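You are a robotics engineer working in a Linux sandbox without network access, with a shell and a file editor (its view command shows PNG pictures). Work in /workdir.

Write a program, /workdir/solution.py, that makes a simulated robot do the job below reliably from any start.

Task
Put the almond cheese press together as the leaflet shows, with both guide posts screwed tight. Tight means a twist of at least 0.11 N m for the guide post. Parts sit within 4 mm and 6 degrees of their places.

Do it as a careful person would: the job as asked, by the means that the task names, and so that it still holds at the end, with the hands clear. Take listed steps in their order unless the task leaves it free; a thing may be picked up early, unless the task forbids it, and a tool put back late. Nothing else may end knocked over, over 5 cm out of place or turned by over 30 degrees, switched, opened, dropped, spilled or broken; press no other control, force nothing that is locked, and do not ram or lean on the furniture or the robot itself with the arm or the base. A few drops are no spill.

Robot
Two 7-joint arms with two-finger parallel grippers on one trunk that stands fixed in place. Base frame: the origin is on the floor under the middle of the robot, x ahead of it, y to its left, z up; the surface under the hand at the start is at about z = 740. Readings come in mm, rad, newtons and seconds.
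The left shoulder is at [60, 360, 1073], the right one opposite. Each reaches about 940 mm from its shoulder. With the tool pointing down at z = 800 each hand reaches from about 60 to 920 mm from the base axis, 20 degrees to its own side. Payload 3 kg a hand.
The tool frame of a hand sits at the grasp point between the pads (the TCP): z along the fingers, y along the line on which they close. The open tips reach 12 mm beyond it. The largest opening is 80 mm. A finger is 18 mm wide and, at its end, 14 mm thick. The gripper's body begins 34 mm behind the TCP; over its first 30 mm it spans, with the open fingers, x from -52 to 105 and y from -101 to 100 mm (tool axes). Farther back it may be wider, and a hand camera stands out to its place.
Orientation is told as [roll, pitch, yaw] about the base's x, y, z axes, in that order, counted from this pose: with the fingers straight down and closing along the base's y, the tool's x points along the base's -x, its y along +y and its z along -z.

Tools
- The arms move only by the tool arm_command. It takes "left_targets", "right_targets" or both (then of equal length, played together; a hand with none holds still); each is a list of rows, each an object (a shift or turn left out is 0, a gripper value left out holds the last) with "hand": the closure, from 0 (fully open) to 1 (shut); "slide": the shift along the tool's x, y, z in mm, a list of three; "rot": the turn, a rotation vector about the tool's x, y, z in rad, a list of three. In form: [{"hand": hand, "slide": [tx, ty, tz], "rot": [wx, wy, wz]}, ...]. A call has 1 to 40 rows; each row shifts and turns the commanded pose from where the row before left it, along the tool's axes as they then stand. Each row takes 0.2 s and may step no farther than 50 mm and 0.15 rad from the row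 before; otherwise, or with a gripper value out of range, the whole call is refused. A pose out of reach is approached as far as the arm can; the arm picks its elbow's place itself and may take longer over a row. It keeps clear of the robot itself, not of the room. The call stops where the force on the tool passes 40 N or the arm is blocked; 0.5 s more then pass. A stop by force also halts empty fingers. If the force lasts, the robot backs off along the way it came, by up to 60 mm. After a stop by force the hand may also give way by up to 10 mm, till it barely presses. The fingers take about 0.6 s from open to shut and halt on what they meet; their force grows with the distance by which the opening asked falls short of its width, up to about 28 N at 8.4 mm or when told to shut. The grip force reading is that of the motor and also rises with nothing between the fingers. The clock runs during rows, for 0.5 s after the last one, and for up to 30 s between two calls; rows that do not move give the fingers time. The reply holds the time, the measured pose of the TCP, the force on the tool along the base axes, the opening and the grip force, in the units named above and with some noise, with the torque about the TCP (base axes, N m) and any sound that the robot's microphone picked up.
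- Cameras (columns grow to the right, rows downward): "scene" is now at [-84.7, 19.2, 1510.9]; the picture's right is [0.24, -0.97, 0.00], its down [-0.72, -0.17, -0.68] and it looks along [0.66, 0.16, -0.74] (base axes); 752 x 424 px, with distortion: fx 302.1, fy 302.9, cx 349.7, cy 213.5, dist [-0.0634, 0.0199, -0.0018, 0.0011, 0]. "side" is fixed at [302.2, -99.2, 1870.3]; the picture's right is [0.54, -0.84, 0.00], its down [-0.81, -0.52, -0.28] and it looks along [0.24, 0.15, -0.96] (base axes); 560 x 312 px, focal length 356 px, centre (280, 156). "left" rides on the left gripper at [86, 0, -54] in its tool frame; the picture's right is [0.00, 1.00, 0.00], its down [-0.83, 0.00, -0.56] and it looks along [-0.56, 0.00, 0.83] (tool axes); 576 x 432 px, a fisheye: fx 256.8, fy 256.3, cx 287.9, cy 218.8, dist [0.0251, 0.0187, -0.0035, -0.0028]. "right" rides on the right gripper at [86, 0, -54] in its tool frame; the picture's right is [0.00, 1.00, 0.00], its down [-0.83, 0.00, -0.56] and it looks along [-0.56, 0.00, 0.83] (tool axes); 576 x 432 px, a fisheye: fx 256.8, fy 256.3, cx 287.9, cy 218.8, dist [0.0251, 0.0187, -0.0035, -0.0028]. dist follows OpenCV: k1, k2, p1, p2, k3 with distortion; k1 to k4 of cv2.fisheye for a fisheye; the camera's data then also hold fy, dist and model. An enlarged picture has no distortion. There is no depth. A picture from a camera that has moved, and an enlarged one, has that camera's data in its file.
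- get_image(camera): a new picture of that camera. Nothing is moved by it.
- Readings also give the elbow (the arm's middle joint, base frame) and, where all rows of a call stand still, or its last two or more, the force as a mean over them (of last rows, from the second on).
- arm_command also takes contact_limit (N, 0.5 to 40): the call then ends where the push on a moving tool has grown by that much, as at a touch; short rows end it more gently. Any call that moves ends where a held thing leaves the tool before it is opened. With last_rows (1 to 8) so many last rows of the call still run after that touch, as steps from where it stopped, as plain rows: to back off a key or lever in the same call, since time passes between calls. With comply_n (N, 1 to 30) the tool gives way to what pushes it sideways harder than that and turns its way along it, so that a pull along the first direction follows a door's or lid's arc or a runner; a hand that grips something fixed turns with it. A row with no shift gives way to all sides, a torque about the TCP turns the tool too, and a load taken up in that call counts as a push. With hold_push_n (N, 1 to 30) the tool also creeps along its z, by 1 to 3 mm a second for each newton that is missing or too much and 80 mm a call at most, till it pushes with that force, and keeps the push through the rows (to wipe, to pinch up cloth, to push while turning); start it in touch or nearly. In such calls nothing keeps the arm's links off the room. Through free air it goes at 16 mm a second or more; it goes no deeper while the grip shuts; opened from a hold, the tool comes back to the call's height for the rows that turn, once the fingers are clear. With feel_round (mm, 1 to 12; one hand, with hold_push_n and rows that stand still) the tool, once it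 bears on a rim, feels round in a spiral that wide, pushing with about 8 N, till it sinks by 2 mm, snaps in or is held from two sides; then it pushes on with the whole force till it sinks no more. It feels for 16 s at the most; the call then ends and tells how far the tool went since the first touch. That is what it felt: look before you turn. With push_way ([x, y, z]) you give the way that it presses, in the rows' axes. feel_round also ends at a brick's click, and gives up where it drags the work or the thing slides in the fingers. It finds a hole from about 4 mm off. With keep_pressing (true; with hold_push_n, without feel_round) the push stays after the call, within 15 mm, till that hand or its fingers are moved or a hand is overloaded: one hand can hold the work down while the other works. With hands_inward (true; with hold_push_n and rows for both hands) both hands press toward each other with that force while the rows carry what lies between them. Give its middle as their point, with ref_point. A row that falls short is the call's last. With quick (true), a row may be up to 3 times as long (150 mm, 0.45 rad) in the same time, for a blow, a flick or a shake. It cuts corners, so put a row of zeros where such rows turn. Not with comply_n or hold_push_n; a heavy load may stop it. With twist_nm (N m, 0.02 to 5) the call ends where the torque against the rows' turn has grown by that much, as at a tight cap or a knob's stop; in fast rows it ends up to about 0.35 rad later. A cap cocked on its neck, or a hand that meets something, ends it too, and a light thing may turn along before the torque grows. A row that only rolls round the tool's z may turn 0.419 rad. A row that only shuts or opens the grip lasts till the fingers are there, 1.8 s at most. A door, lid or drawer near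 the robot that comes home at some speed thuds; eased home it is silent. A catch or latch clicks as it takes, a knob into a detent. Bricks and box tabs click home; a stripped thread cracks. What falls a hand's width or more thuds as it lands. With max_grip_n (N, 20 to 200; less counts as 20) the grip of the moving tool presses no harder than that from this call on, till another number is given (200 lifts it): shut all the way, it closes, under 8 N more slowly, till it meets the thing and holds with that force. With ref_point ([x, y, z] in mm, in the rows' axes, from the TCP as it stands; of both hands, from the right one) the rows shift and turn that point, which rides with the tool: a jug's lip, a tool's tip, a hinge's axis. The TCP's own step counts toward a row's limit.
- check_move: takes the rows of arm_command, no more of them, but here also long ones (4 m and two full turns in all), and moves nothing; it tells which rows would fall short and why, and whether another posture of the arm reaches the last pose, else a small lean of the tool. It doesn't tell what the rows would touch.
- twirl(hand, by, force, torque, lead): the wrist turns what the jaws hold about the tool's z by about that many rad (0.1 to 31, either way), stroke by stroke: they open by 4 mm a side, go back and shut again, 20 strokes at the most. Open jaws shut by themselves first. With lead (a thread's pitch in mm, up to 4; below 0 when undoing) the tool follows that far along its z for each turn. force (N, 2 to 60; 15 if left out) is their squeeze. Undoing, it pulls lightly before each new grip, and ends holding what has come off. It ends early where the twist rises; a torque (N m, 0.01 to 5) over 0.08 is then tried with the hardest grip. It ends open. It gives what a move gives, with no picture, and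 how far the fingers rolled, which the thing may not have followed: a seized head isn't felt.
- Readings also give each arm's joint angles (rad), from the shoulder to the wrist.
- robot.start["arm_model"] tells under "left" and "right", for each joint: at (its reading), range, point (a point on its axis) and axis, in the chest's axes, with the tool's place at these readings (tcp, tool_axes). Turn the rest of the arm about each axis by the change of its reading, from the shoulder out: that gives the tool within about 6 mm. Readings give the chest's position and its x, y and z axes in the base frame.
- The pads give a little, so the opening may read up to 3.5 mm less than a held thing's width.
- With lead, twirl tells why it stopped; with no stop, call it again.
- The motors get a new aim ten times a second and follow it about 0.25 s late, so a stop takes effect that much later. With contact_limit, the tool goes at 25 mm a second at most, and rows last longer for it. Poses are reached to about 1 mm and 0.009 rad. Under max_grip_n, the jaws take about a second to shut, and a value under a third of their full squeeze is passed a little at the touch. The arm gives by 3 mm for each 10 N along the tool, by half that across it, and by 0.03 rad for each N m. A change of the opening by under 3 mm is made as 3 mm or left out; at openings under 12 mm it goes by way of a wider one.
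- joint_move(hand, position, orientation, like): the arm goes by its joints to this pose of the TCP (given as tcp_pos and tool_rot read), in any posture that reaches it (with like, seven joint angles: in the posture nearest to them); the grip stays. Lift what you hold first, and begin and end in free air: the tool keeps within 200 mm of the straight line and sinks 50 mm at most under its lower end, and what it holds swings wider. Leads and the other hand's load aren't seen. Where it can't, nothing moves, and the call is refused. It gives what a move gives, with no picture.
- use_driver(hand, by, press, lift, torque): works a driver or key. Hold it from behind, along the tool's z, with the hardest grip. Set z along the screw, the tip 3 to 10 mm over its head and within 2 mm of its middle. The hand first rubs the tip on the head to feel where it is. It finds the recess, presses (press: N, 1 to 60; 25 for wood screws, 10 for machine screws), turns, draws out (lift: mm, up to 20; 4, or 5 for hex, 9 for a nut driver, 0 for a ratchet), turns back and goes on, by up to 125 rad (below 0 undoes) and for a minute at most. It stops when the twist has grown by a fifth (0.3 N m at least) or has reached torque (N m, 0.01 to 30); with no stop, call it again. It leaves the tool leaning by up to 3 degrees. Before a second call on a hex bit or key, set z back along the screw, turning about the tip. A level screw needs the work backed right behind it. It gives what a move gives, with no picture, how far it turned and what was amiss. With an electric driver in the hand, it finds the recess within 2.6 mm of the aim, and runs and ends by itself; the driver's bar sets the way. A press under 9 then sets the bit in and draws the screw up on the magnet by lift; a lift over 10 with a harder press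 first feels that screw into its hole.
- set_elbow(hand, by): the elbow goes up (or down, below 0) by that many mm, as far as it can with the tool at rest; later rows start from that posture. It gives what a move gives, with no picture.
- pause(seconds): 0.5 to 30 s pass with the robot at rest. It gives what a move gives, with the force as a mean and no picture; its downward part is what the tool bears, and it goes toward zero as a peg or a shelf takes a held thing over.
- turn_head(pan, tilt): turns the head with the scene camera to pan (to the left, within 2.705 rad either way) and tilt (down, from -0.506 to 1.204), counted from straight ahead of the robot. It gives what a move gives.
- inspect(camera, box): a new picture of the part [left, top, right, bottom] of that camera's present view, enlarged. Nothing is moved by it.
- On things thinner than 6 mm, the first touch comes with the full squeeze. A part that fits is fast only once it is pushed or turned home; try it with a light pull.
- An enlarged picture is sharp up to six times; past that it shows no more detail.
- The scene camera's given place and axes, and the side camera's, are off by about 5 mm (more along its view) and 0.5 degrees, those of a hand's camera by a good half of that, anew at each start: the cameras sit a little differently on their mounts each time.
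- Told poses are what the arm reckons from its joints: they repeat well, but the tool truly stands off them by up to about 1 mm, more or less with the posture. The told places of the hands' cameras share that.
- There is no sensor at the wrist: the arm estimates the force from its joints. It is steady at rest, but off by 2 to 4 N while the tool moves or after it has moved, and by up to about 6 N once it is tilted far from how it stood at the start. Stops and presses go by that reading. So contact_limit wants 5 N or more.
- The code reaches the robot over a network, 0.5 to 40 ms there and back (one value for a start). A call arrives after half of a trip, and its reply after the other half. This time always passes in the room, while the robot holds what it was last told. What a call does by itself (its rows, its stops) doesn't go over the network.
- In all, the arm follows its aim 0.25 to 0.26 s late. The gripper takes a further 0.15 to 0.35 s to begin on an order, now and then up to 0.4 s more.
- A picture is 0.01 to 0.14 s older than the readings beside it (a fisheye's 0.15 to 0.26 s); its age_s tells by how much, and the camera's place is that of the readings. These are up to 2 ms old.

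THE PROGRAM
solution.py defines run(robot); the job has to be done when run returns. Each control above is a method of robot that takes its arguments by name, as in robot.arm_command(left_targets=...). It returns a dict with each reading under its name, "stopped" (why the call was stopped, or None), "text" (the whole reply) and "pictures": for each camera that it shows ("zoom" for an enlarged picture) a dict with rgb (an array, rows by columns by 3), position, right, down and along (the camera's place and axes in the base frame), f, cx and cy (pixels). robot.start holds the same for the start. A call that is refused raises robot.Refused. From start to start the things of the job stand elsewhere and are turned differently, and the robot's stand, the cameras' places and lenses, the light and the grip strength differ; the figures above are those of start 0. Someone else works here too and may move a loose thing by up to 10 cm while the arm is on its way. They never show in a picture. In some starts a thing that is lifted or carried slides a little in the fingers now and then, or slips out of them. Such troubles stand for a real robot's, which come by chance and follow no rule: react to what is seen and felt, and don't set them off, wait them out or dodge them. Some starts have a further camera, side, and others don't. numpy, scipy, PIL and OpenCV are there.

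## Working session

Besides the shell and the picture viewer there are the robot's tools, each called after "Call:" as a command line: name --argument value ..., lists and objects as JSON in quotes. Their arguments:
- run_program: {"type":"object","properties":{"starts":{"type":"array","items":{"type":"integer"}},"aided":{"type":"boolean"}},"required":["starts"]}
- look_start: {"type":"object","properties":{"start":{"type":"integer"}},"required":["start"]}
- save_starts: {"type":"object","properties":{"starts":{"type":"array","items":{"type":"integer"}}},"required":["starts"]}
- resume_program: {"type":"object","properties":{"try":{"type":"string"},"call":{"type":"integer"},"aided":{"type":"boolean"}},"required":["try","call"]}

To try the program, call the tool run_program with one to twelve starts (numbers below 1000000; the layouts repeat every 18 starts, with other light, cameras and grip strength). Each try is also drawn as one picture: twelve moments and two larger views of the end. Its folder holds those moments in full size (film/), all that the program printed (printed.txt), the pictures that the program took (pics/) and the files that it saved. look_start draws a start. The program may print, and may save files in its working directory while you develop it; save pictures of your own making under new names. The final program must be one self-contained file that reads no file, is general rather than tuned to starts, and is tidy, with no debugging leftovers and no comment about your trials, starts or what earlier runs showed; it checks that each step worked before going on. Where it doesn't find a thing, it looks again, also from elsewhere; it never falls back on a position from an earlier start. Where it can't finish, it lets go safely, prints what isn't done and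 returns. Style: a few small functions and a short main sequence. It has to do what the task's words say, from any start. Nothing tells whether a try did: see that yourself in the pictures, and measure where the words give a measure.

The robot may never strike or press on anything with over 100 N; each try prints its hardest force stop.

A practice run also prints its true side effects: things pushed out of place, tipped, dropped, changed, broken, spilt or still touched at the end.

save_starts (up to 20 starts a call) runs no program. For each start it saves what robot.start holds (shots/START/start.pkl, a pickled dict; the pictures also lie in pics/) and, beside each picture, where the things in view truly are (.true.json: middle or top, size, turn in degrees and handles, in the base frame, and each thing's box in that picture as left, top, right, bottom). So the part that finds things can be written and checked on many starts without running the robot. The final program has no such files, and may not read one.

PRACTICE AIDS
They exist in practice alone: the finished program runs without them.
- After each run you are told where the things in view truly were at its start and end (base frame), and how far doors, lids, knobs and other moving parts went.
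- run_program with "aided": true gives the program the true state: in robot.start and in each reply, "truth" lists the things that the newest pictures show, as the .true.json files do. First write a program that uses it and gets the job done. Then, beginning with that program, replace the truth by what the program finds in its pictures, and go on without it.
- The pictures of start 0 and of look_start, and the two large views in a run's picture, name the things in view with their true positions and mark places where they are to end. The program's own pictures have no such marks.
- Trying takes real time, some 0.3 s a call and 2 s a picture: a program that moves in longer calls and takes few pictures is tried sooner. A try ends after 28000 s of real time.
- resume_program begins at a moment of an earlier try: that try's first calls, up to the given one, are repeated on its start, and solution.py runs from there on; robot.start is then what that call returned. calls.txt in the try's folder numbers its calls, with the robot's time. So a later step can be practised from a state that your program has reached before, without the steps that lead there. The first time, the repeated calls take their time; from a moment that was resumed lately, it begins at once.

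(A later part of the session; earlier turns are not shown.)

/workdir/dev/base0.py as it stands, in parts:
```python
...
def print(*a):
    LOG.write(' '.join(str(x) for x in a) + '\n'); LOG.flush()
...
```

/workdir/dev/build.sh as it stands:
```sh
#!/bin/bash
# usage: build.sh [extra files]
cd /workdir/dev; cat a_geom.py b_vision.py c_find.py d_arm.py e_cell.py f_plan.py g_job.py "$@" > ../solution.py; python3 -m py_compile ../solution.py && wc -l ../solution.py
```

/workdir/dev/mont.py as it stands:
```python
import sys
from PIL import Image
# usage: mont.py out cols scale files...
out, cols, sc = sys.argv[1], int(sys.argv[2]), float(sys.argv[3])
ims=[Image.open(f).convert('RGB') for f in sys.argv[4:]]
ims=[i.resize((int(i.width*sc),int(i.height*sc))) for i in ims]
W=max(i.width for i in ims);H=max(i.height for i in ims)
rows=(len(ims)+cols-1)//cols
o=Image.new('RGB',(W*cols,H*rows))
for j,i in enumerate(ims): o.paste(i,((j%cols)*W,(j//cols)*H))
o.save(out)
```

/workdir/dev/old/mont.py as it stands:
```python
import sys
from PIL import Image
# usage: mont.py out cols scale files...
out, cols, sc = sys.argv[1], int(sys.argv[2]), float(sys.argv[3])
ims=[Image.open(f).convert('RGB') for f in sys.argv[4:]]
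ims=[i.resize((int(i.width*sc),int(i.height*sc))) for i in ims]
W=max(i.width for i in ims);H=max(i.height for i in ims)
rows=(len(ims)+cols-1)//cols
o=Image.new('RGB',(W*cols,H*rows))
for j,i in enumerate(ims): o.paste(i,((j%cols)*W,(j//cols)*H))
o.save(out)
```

```bash
cd /workdir/runs/025_start205/pics; ls *.png | tail -70 | head -30 | tr '\n' ' '; python3 /workdir/dev/mont.py /tmp/m.png 4 0.55 $(ls *.png | awk -F_ '$1>=636 && $1<=692' | grep -v scene | tail -24)
```

```text
532_zoom.png 540_left.png 542_zoom.png 548_left.png 550_zoom.png 557_zoom.png 562_zoom.png 569_zoom.png 575_right.png 577_zoom.png 582_zoom.png 587_zoom.png 594_right.png 596_zoom.png 604_left.png 606_zoom.png 612_left.png 614_zoom.png 620_zoom.png 625_zoom.png 636_zoom.png 640_left.png 642_zoom.png 647_left.png 649_zoom.png 659_scene.png 660_zoom.png 661_zoom.png 665_zoom.png 668_zoom.png 
```

View /tmp/m.png

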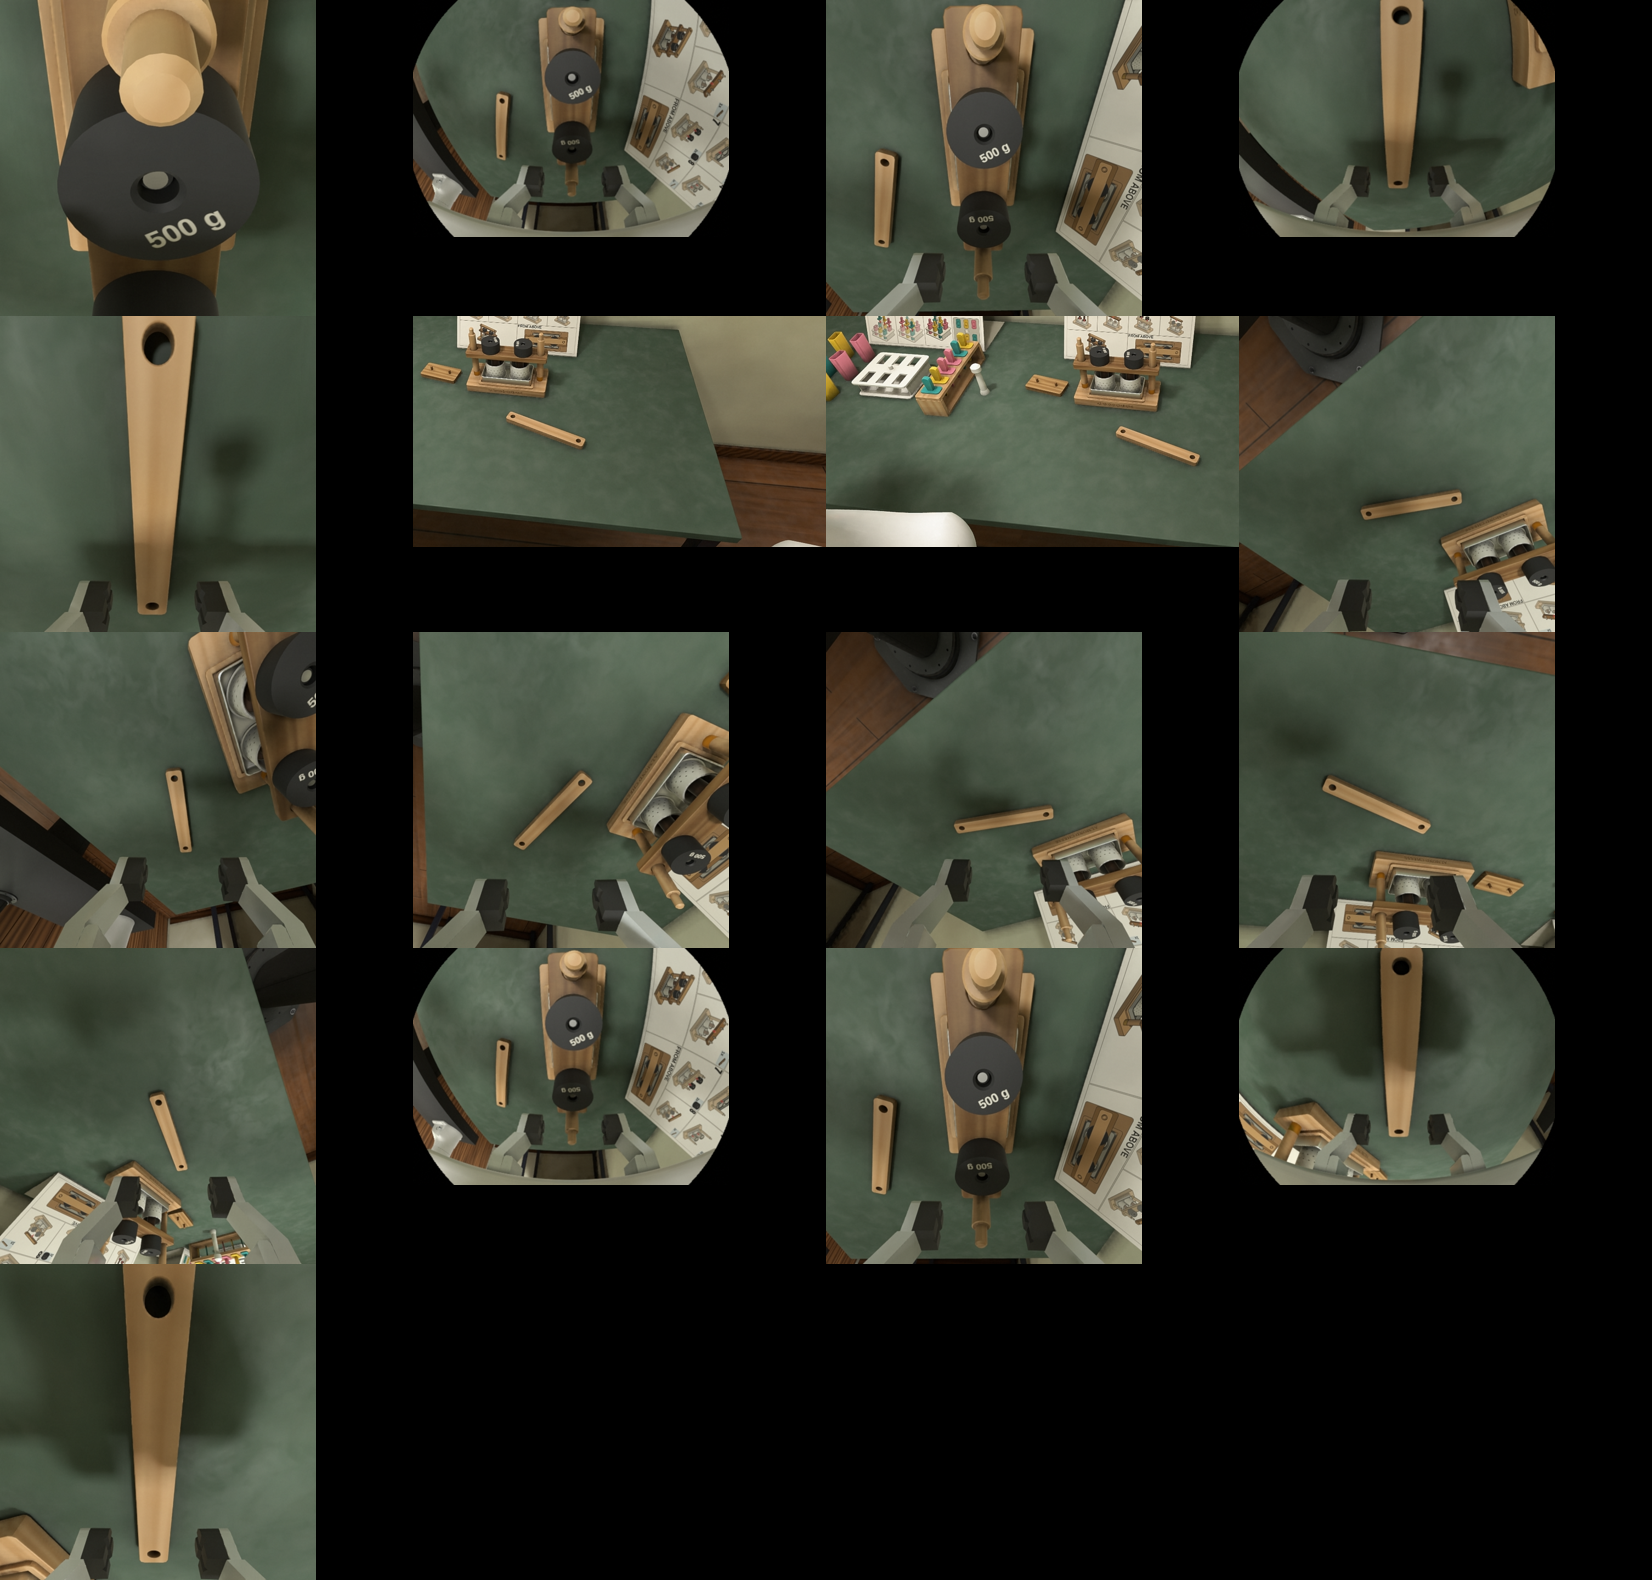

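```bash
cd /workdir; cp solution.py dev/final_025.py; cat > solution.py <<'E'
import numpy as np
def show(tag, r):
    s = 'left'
    print(tag, r['t'], r[s + '_tcp_pos'], 'w', r[s + '_grip_width'], 'ff', r[s + '_finger_force'], 'F', r[s + '_contact_force'], r.get('stopped'),
          [(q['centre'], q['tilt']) for q in r.get('truth', []) if q['name'] == 'tie bar'])
def run(robot):
    show('start', robot.start)
    z0 = robot.start['left_tcp_pos'][2]
    for k in range(6):
        r = robot.arm_command(left_targets=[{'slide': [0, 0, -7.5]}] * 4); show('lift', r)
        r = robot.arm_command(left_targets=[{}] * 3); show('wait', r)
        r = robot.get_image(camera='left'); show('img', r)
        if r['left_grip_width'] < 20:
            r = robot.arm_command(left_targets=[{'hand': 0.45}]); show('open', r)
        d = r['left_tcp_pos'][2] - z0
        r = robot.arm_command(left_targets=[{'slide': [0, 0, d / 12]}] * 12, contact_limit=7); show('down', r)
        r = robot.arm_command(left_targets=[{'hand': 0.45}]); show('open', r)
        r = robot.arm_command(left_targets=[{'hand': 1.0}]); show('shut', r)
    robot.arm_command(left_targets=[{'hand': 0.45}])
    robot.arm_command(left_targets=[{'slide': [0, 0, -20]}] * 4)
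E
```

```text
(no output)
```

Call:
resume_program --try "025_start205" --call 652 --aided true

```text
start 205: the program crashed; ended at 1196 s after 3 calls; force stops 0; side effects: none; picture: runs/026_start205/film.png
truly, at the start (base frame, mm): press base middle [766.0, 173.0, 759.0], turned -90.0 degrees; drip tray middle [567.0, 251.0, 752.0], turned -9.0 degrees; cheese mould middle [767.0, -30.0, 767.0], turned -98.0 degrees; follower middle [910.0, -115.0, 777.0], turned -2.0 degrees; iron weight middle [807.0, -197.0, 755.0], turned -34.0 degrees; cheese mould middle [693.0, -120.0, 767.0], turned -21.0 degrees; follower middle [498.0, -196.0, 777.0], turned 104.0 degrees; iron weight middle [707.0, -233.0, 755.0], turned -1.0 degrees; pressing board middle [875.0, 188.0, 761.0], turned -91.0 degrees; tie bar middle [572.0, 43.0, 748.0], turned 70.0 degrees; guide post middle [785.0, 429.0, 838.0], turned -101.0 degrees; guide post middle [772.0, 366.0, 838.0], turned -101.0 degrees; peg block middle [778.0, 398.0, 754.0], turned -101.0 degrees
truly, at the end (base frame, mm): press base middle [764.0, 174.0, 759.0], turned -91.0 degrees; drip tray middle [765.0, 174.0, 778.0], turned -91.0 degrees; cheese mould middle [764.0, 136.0, 797.0], turned -100.0 degrees; follower middle [765.0, 212.0, 811.0], turned 116.0 degrees; iron weight middle [764.0, 125.0, 880.0], turned -172.0 degrees; cheese mould middle [765.0, 211.0, 797.0], turned 67.0 degrees; follower middle [764.0, 137.0, 811.0], turned -108.0 degrees; iron weight middle [766.0, 221.0, 880.0], turned 28.0 degrees; pressing board middle [764.0, 174.0, 870.0], turned 89.0 degrees; tie bar middle [569.0, 44.0, 748.0], turned 67.0 degrees; guide post middle [762.0, 74.0, 851.0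], turned -121.0 degrees; guide post middle [766.0, 274.0, 851.0], turned -74.0 degrees; peg block middle [778.0, 398.0, 754.0], turned -101.0 degrees
start 1193.0 [571.9, 43.6, 756.0] w 29.4 ff 32.3 F [-0.6, 1.5, 1.7] None [([571.0, 43.0, 748.0], 0)]
lift 1194.5 [572.1, 43.6, 786.1] w 0.0 ff 25.0 F [0.7, 0.4, -0.6] stopped in row 4 (left hand): the held thing left the tool; the commanded pose is now the measured one [([569.0, 44.0, 748.0], 0)]
wait 1195.6 [572.1, 43.5, 785.8] w 0.0 ff 25.5 F [0.6, 0.5, -0.5] None [([569.0, 44.0, 748.0], 0)]
Traceback (most recent call last):
  File "solution.py", line 12, in run
    r = robot.get_image(camera='left'); show('img', r)
                                        ~~~~^^^^^^^^^^
  File "solution.py", line 4, in show
    print(tag, r['t'], r[s + '_tcp_pos'], 'w', r[s + '_grip_width'], 'ff', r[s + '_finger_force'], 'F', r[s + '_contact_force'], r.get('stopped'),
               ~^^^^^
KeyError: 't'
```

```bash
cd /workdir; sed -i "s/        r = robot.get_image(camera='left'); show('img', r)//" solution.py
```

```text
(no output)
```

Call:
resume_program --try "025_start205" --call 652 --aided true

```text
start 205: the program ran to its end; ended at 1245 s after 34 calls; force stops 0; side effects: none; picture: runs/027_start205/film.png
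truly, at the start (base frame, mm): press base middle [766.0, 173.0, 759.0], turned -90.0 degrees; drip tray middle [567.0, 251.0, 752.0], turned -9.0 degrees; cheese mould middle [767.0, -30.0, 767.0], turned -98.0 degrees; follower middle [910.0, -115.0, 777.0], turned -2.0 degrees; iron weight middle [807.0, -197.0, 755.0], turned -34.0 degrees; cheese mould middle [693.0, -120.0, 767.0], turned -21.0 degrees; follower middle [498.0, -196.0, 777.0], turned 104.0 degrees; iron weight middle [707.0, -233.0, 755.0], turned -1.0 degrees; pressing board middle [875.0, 188.0, 761.0], turned -91.0 degrees; tie bar middle [572.0, 43.0, 748.0], turned 70.0 degrees; guide post middle [785.0, 429.0, 838.0], turned -101.0 degrees; guide post middle [772.0, 366.0, 838.0], turned -101.0 degrees; peg block middle [778.0, 398.0, 754.0], turned -101.0 degrees
truly, at the end (base frame, mm): press base middle [764.0, 174.0, 759.0], turned -91.0 degrees; drip tray middle [765.0, 174.0, 778.0], turned -91.0 degrees; cheese mould middle [764.0, 136.0, 797.0], turned -100.0 degrees; follower middle [765.0, 212.0, 811.0], turned 116.0 degrees; iron weight middle [764.0, 125.0, 880.0], turned -172.0 degrees; cheese mould middle [765.0, 211.0, 797.0], turned 67.0 degrees; iron weight middle [766.0, 221.0, 880.0], turned 28.0 degrees; pressing board middle [764.0, 174.0, 870.0], turned 89.0 degrees; tie bar middle [571.0, 44.0, 748.0], turned 69.0 degrees; guide post middle [762.0, 74.0, 851.0], turned -121.0 degrees; guide post middle [766.0, 274.0, 851.0], turned -74.0 degrees; peg block middle [778.0, 398.0, 754.0], turned -101.0 degrees
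 1)]
down 1207.4 [571.6, 43.4, 756.3] w 29.4 ff 32.2 F [-1.5, 2.1, 1.0] None [([571.0, 43.0, 748.0], 1)]
open 1208.5 [571.6, 43.4, 756.3] w 44.4 ff 0.0 F [-1.4, 2.0, 1.0] None [([571.0, 43.0, 748.0], 0)]
shut 1210.2 [571.5, 43.4, 756.2] w 29.4 ff 31.6 F [-0.7, -0.3, 0.7] None [([571.0, 43.0, 748.0], 0)]
lift 1211.5 [571.9, 43.7, 786.4] w 29.4 ff 31.8 F [-0.4, 1.8, -1.4] None [([571.0, 43.0, 778.0], 0)]
wait 1212.6 [571.9, 43.7, 786.3] w 29.4 ff 31.8 F [-0.4, 1.8, -1.1] None [([571.0, 43.0, 778.0], 0)]
down 1215.5 [572.0, 43.9, 756.3] w 29.4 ff 32.1 F [-0.1, 0.5, 1.4] None [([571.0, 43.0, 748.0], 0)]
open 1216.6 [571.9, 43.9, 756.3] w 44.4 ff 0.0 F [-0.4, 0.5, 1.7] None [([571.0, 44.0, 748.0], 0)]
shut 1218.3 [571.9, 43.9, 756.3] w 29.4 ff 32.3 F [-0.7, 0.2, 1.9] None [([571.0, 43.0, 748.0], 0)]
lift 1219.6 [571.8, 44.0, 785.9] w 29.4 ff 32.1 F [-0.5, 0.0, -1.3] None [([571.0, 44.0, 778.0], 0)]
wait 1220.7 [572.0, 43.7, 786.3] w 29.4 ff 31.8 F [-0.7, -0.3, -0.8] None [([571.0, 43.0, 778.0], 0)]
down 1223.6 [571.5, 43.7, 756.5] w 29.4 ff 32.2 F [-1.6, 1.1, 0.5] None [([571.0, 43.0, 748.0], 0)]
open 1224.7 [571.6, 43.6, 756.5] w 44.4 ff 0.0 F [-1.6, 1.2, 1.2] None [([571.0, 43.0, 748.0], 0)]
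shut 1226.4 [571.6, 43.6, 756.5] w 29.4 ff 31.8 F [-1.8, 0.6, 0.8] None [([571.0, 43.0, 748.0], 0)]
lift 1227.7 [571.8, 44.0, 786.7] w 29.4 ff 32.0 F [-0.7, 0.5, -2.0] None [([571.0, 43.0, 778.0], 0)]
wait 1228.8 [571.8, 43.8, 786.2] w 29.4 ff 32.0 F [-0.9, 0.5, -2.1] None [([571.0, 43.0, 778.0], 0)]
down 1231.7 [571.6, 43.7, 756.5] w 29.4 ff 32.1 F [0.7, -0.6, 0.9] None [([571.0, 43.0, 748.0], 0)]
open 1232.6 [571.6, 43.7, 756.4] w 44.4 ff 0.0 F [0.3, -0.3, 1.8] None [([571.0, 43.0, 748.0], 0)]
shut 1233.8 [571.6, 43.8, 756.4] w 29.4 ff 32.0 F [0.4, -0.6, 3.1] None [([571.0, 44.0, 748.0], 0)]
lift 1235.0 [571.7, 43.6, 785.6] w 0.0 ff 25.2 F [-1.7, 0.2, 0.2] stopped in row 4 (left hand): the held thing left the tool; the commanded pose is now the measured one [([570.0, 44.0, 748.0], 0)]
wait 1236.2 [571.7, 43.5, 785.6] w 0.0 ff 24.8 F [-1.7, 0.2, 0.4] None [([570.0, 44.0, 748.0], 0)]
open 1237.3 [571.7, 43.5, 785.6] w 44.2 ff 0.1 F [-1.7, 0.2, 0.5] None [([570.0, 44.0, 748.0], 0)]
down 1240.2 [571.6, 43.4, 755.6] w 44.2 ff 0.0 F [0.5, 2.0, 0.3] None [([570.0, 44.0, 748.0], 0)]
open 1240.9 [571.9, 43.5, 755.7] w 44.2 ff 0.1 F [0.3, 2.0, 0.3] None [([570.0, 44.0, 748.0], 0)]
shut 1242.6 [571.9, 43.5, 755.7] w 29.4 ff 31.7 F [0.2, 1.3, -0.8] None [([571.0, 43.0, 748.0], 0)]
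```

```bash
cd /workdir; cat runs/025_start206/printed.txt | head -5; grep -n twirl runs/025_start206/calls.txt; cat > dev/chk.py <<'E'
import sys, re, numpy as np
# usage: chk.py file ; file holds lines "start N: base x y z yaw | tray ... " pasted from the end reports
Z = dict(tray=778, mould=797, follower=811, weight=880, board=870, bar=924, post=851)
X = dict(tray=0, mould=38, follower=38, weight=48, board=0, bar=0, post=100)
ORDER = 'base tray mould follower weight mould follower weight board bar post post'.split()
for line in open(sys.argv[1]):
    n, rest = line.split(':')
    v = [np.array(p.split(), float) for p in rest.split(';')]
    p1, p2 = v[-2][:2], v[-1][:2]
    b = v[0]; u = np.array([np.cos(np.radians(b[3])), np.sin(np.radians(b[3]))])
    worst, turn = 0, 0
    for k, q in zip(ORDER[1:], v[1:]):
        d = q[:2] - b[:2]; a, c = d @ u, d @ [-u[1], u[0]]
        worst = max(worst, np.linalg.norm([abs(a) - X[k], c, q[2] - Z[k]]))
        if k in ('tray', 'board', 'bar'): turn = max(turn, abs((q[3] - b[3] + 90) % 180 - 90))
    print(n, 'worst %.1f mm, %.0f deg' % (worst, turn))
E
cat > /tmp/r25.txt <<'E'
200: 694 92 759 -88;695 92 778 92;693 130 797;696 55 811;696 45 880;695 55 797;693 131 811;692 141 880;694 93 870 92;694 92 924 92;697 -8 851;690 192 851
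201: 661 55 759 -86;661 55 778 -86;658 92 797;658 92 811;665 7 880;664 18 797;665 19 811;658 103 880;661 55 870 94;662 55 924 94;668 -44 851;654 155 851
202: 664 174 759 -95;663 173 778 -95;667 211 797;660 134 811;670 223 880;661 135 797;667 212 811;661 126 880;665 174 870 85;664 173 924 -95;654 74 851;673 273 851
203: 648 36 759 -89;649 36 778 91;650 -2 797;646 73 811;648 83 880;647 74 797;651 -2 811;650 -13 880;648 35 870 -89;648 37 924 -89;649 -64 851;646 136 851
204: 716 54 759 -88;717 54 778 92;717 93 797;717 93 811;719 5 880;717 16 797;717 15 811;715 101 880;717 54 870 -88;716 54 924 -89;719 -46 851;713 154 851
205: 764 174 759 -91;765 174 778 -91;764 136 797;765 212 811;764 125 880;765 211 797;764 137 811;766 221 880;764 174 870 89;764 174 924 -91;762 74 851;766 274 851
206: 660 38 759 -89;659 37 778 -89;660 0 797;658 75 811;660 87 880;658 75 797;661 0 811;662 -9 880;660 39 870 -89;661 39 924 -89;662 -62 851;658 138 851
207: 644 181 759 -90;644 180 778 -90;644 142 797;644 217 811;644 133 880;644 217 797;644 142 811;646 229 880;645 181 870 -90;643 181 924 -90;643 81 851;644 281 851
208: 653 161 759 -90;653 160 778 90;654 122 797;653 198 811;653 210 880;653 198 797;654 123 811;654 114 880;654 161 870 91;654 162 924 90;654 61 851;653 261 851
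209: 707 89 759 -88;708 88 778 92;709 50 797;708 50 811;709 42 880;707 125 797;708 126 811;706 137 880;707 89 870 -88;708 89 924 -88;711 -11 851;704 189 851
210: 700 109 759 -90;700 109 778 90;701 71 797;699 147 811;702 62 880;700 146 797;701 70 811;701 158 880;701 109 870 -90;700 109 924 -90;700 9 851;700 209 851
211: 703 150 759 -90;703 149 778 90;703 186 797;703 110 811;704 102 880;703 110 797;703 186 811;704 198 880;703 150 870 -90;702 150 924 -90;703 50 851;703 250 851
E
python3 dev/chk.py /tmp/r25.txt
```

```text
The press is together.
123:123 243.1 s twirl
124:124 278.7 s twirl
125:125 291.3 s twirl
175:175 417.6 s twirl
176:176 463.9 s twirl
177:177 476.6 s twirl
200 worst 1.2 mm, 0 deg
201 worst 2.3 mm, 0 deg
202 worst 2.3 mm, 0 deg
203 worst 2.3 mm, 0 deg
204 worst 2.5 mm, 1 deg
205 worst 1.5 mm, 0 deg
206 worst 1.7 mm, 0 deg
207 worst 2.0 mm, 0 deg
208 worst 1.4 mm, 1 deg
209 worst 2.5 mm, 0 deg
210 worst 2.2 mm, 0 deg
211 worst 2.0 mm, 0 deg
```

```bash
cd /workdir; cat > solution.py <<'E'
import numpy as np
def show(tag, r):
    s = 'left'
    print(tag, 'yaw %.3f' % r[s + '_tool_rot'][2], 'w', r[s + '_grip_width'], 'Tz', r[s + '_torque'][2], r.get('stopped'),
          [(q['yaw'], q['centre'][2]) for q in r.get('truth', []) if q['name'] in ('guide post', 'press base')])
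def run(robot):
    print([l for l in robot.start['text'].splitlines() if not l.startswith(('left_', 'right_', 't:', 'chest', 'head'))])
    show('start', robot.start)
    show('shut', robot.arm_command(left_targets=[{'hand': 1.0}]))
    show('rest', robot.arm_command(left_targets=[{}] * 4))
    for k in range(10):
        show('undo', robot.arm_command(left_targets=[{'rot': [0, 0, -0.0035 if k < 6 else -0.02]}, {}, {}, {}]))
        robot.get_image(camera='scene') if k in (5, 9) else 0
    show('open', robot.arm_command(left_targets=[{'hand': 0.5}]))
    robot.arm_command(left_targets=[{'slide': [0, 0, -20]}] * 4)
E
```

```text
(no output)
```

Call:
resume_program --try "025_start206" --call 177 --aided true

```text
start 206: the program ran to its end; ended at 495 s after 16 calls; force stops 0; side effects: none; picture: runs/028_start206/film.png
truly, at the start (base frame, mm): press base middle [661.0, 38.0, 759.0], turned -90.0 degrees; drip tray middle [510.0, 358.0, 752.0], turned 31.0 degrees; cheese mould middle [529.0, -153.0, 767.0], turned -43.0 degrees; follower middle [802.0, -227.0, 777.0], turned -75.0 degrees; iron weight middle [648.0, -218.0, 755.0], turned 64.0 degrees; cheese mould middle [557.0, -285.0, 767.0], turned 0.0 degrees; follower middle [886.0, -311.0, 777.0], turned 17.0 degrees; iron weight middle [669.0, -310.0, 755.0], turned -105.0 degrees; pressing board middle [765.0, 60.0, 761.0], turned -88.0 degrees; tie bar middle [442.0, 125.0, 748.0], turned 8.0 degrees; guide post middle [744.0, 299.0, 838.0], turned -128.0 degrees; guide post middle [705.0, 248.0, 838.0], turned -128.0 degrees; peg block middle [724.0, 274.0, 754.0], turned -128.0 degrees; carrying knob middle [633.0, 480.0, 792.0], turned -90.0 degrees; cheese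 press leaflet middle [930.0, 83.0, 873.0], turned -89.0 degrees
truly, at the end (base frame, mm): press base middle [660.0, 38.0, 759.0], turned -89.0 degrees; drip tray middle [510.0, 358.0, 752.0], turned 31.0 degrees; cheese mould middle [529.0, -153.0, 767.0], turned -43.0 degrees; follower middle [802.0, -227.0, 777.0], turned -75.0 degrees; iron weight middle [648.0, -218.0, 755.0], turned 64.0 degrees; cheese mould middle [557.0, -285.0, 767.0], turned 0.0 degrees; follower middle [886.0, -311.0, 777.0], turned 17.0 degrees; iron weight middle [669.0, -310.0, 755.0], turned -105.0 degrees; pressing board middle [401.0, -100.0, 761.0], turned -90.0 degrees; tie bar middle [442.0, 125.0, 748.0], turned 8.0 degrees; guide post middle [662.0, -62.0, 851.0], turned -146.0 degrees; guide post middle [658.0, 138.0, 851.0], turned -88.0 degrees; cheese press leaflet middle [930.0, 83.0, 873.0], turned -89.0 degrees; peg block middle [725.0, 274.0, 754.0], turned -128.0 degrees; teal stick lid middle [551.0, 580.0, 804.0], turned 0.0 degrees
['fingers rolled: 0.017', 'strokes: 2', 'stopped: the twist at the wrist rose to the torque asked for']
start yaw 0.600 w 34.3 Tz 0.04 the twist at the wrist rose to the torque asked for [(-89.0, 759.0), (-146.0, 851.0), (-88.0, 851.0)]
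shut yaw 0.600 w 0.0 Tz 0.05 None [(-89.0, 759.0), (-146.0, 851.0), (-88.0, 851.0)]
rest yaw 0.600 w 0.0 Tz 0.05 None [(-89.0, 759.0), (-146.0, 851.0), (-88.0, 851.0)]
undo yaw 0.600 w 0.0 Tz 0.04 None [(-89.0, 759.0), (-146.0, 851.0), (-88.0, 851.0)]
undo yaw 0.609 w 0.0 Tz 0.05 None [(-89.0, 759.0), (-146.0, 851.0), (-88.0, 851.0)]
undo yaw 0.609 w 0.0 Tz 0.05 None [(-89.0, 759.0), (-146.0, 851.0), (-88.0, 851.0)]
undo yaw 0.609 w 0.0 Tz 0.05 None [(-89.0, 759.0), (-146.0, 851.0), (-88.0, 851.0)]
undo yaw 0.618 w 0.0 Tz 0.05 None [(-89.0, 759.0), (-146.0, 851.0), (-88.0, 851.0)]
undo yaw 0.618 w 0.0 Tz 0.05 None [(-89.0, 759.0), (-146.0, 851.0), (-88.0, 851.0)]
undo yaw 0.641 w 0.0 Tz 0.06 None [(-89.0, 759.0), (-146.0, 851.0), (-88.0, 851.0)]
undo yaw 0.658 w 0.0 Tz 0.08 None [(-89.0, 759.0), (-146.0, 851.0), (-88.0, 851.0)]
undo yaw 0.681 w 0.0 Tz -0.03 None [(-89.0, 759.0), (-146.0, 851.0), (-88.0, 851.0)]
undo yaw 0.698 w 0.0 Tz -0.08 None [(-89.0, 759.0), (-146.0, 851.0), (-88.0, 851.0)]
open yaw 0.698 w 40.0 Tz -0.08 None [(-89.0, 759.0), (-146.0, 851.0), (-88.0, 851.0)]
```

```bash
cd /workdir; sed -i "s/s = 'left'/s = 'right'/; s/left_targets/right_targets/g" solution.py
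```

```text
(no output)
```

Call:
resume_program --try "025_start206" --call 177 --aided true

```text
start 206: the program ran to its end; ended at 495 s after 16 calls; force stops 0; side effects: none; picture: runs/029_start206/film.png
truly, at the start (base frame, mm): press base middle [661.0, 38.0, 759.0], turned -90.0 degrees; drip tray middle [510.0, 358.0, 752.0], turned 31.0 degrees; cheese mould middle [529.0, -153.0, 767.0], turned -43.0 degrees; follower middle [802.0, -227.0, 777.0], turned -75.0 degrees; iron weight middle [648.0, -218.0, 755.0], turned 64.0 degrees; cheese mould middle [557.0, -285.0, 767.0], turned 0.0 degrees; follower middle [886.0, -311.0, 777.0], turned 17.0 degrees; iron weight middle [669.0, -310.0, 755.0], turned -105.0 degrees; pressing board middle [765.0, 60.0, 761.0], turned -88.0 degrees; tie bar middle [442.0, 125.0, 748.0], turned 8.0 degrees; guide post middle [744.0, 299.0, 838.0], turned -128.0 degrees; guide post middle [705.0, 248.0, 838.0], turned -128.0 degrees; peg block middle [724.0, 274.0, 754.0], turned -128.0 degrees; carrying knob middle [633.0, 480.0, 792.0], turned -90.0 degrees; cheese press leaflet middle [930.0, 83.0, 873.0], turned -89.0 degrees
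truly, at the end (base frame, mm): press base middle [660.0, 38.0, 759.0], turned -89.0 degrees; drip tray middle [510.0, 358.0, 752.0], turned 31.0 degrees; cheese mould middle [529.0, -153.0, 767.0], turned -43.0 degrees; follower middle [802.0, -227.0, 777.0], turned -75.0 degrees; iron weight middle [648.0, -218.0, 755.0], turned 64.0 degrees; cheese mould middle [557.0, -285.0, 767.0], turned 0.0 degrees; follower middle [886.0, -311.0, 777.0], turned 17.0 degrees; iron weight middle [669.0, -310.0, 755.0], turned -105.0 degrees; pressing board middle [401.0, -100.0, 761.0], turned -90.0 degrees; tie bar middle [442.0, 125.0, 748.0], turned 8.0 degrees; guide post middle [662.0, -62.0, 851.0], turned -141.0 degrees; guide post middle [658.0, 138.0, 851.0], turned -88.0 degrees; cheese press leaflet middle [930.0, 83.0, 873.0], turned -89.0 degrees; teal stick lid middle [551.0, 580.0, 804.0], turned 0.0 degrees; yellow stick lid middle [593.0, 580.0, 804.0], turned 0.0 degrees; peg block middle [725.0, 274.0, 754.0], turned -128.0 degrees
['fingers rolled: 0.017', 'strokes: 2', 'stopped: the twist at the wrist rose to the torque asked for']
start yaw -0.790 w 30.9 Tz 0.0 the twist at the wrist rose to the torque asked for [(-89.0, 759.0), (-146.0, 851.0), (-88.0, 851.0)]
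shut yaw -0.790 w 19.0 Tz 0.01 None [(-89.0, 759.0), (-146.0, 851.0), (-88.0, 851.0)]
rest yaw -0.790 w 19.0 Tz 0.0 None [(-89.0, 759.0), (-146.0, 851.0), (-88.0, 851.0)]
undo yaw -0.790 w 19.0 Tz 0.01 None [(-89.0, 759.0), (-146.0, 851.0), (-88.0, 851.0)]
undo yaw -0.787 w 19.0 Tz -0.13 None [(-89.0, 759.0), (-146.0, 851.0), (-88.0, 851.0)]
undo yaw -0.787 w 19.0 Tz -0.12 None [(-89.0, 759.0), (-146.0, 851.0), (-88.0, 851.0)]
undo yaw -0.782 w 19.0 Tz -0.17 None [(-89.0, 759.0), (-146.0, 851.0), (-88.0, 851.0)]
undo yaw -0.778 w 19.0 Tz -0.15 None [(-89.0, 759.0), (-146.0, 851.0), (-88.0, 851.0)]
undo yaw -0.775 w 19.0 Tz -0.14 None [(-89.0, 759.0), (-146.0, 851.0), (-88.0, 851.0)]
undo yaw -0.754 w 19.0 Tz -0.11 None [(-89.0, 759.0), (-145.0, 851.0), (-88.0, 851.0)]
undo yaw -0.731 w 19.0 Tz -0.07 None [(-89.0, 759.0), (-143.0, 851.0), (-88.0, 851.0)]
undo yaw -0.714 w 19.0 Tz -0.09 None [(-89.0, 759.0), (-142.0, 851.0), (-88.0, 851.0)]
undo yaw -0.695 w 19.0 Tz -0.11 None [(-89.0, 759.0), (-141.0, 851.0), (-88.0, 851.0)]
open yaw -0.684 w 40.0 Tz 0.05 None [(-89.0, 759.0), (-141.0, 851.0), (-88.0, 851.0)]
```

```bash
cd /workdir/dev; ./build.sh; cmp ../solution.py final_025.py && echo same
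```

```text
1473 ../solution.py
same
```

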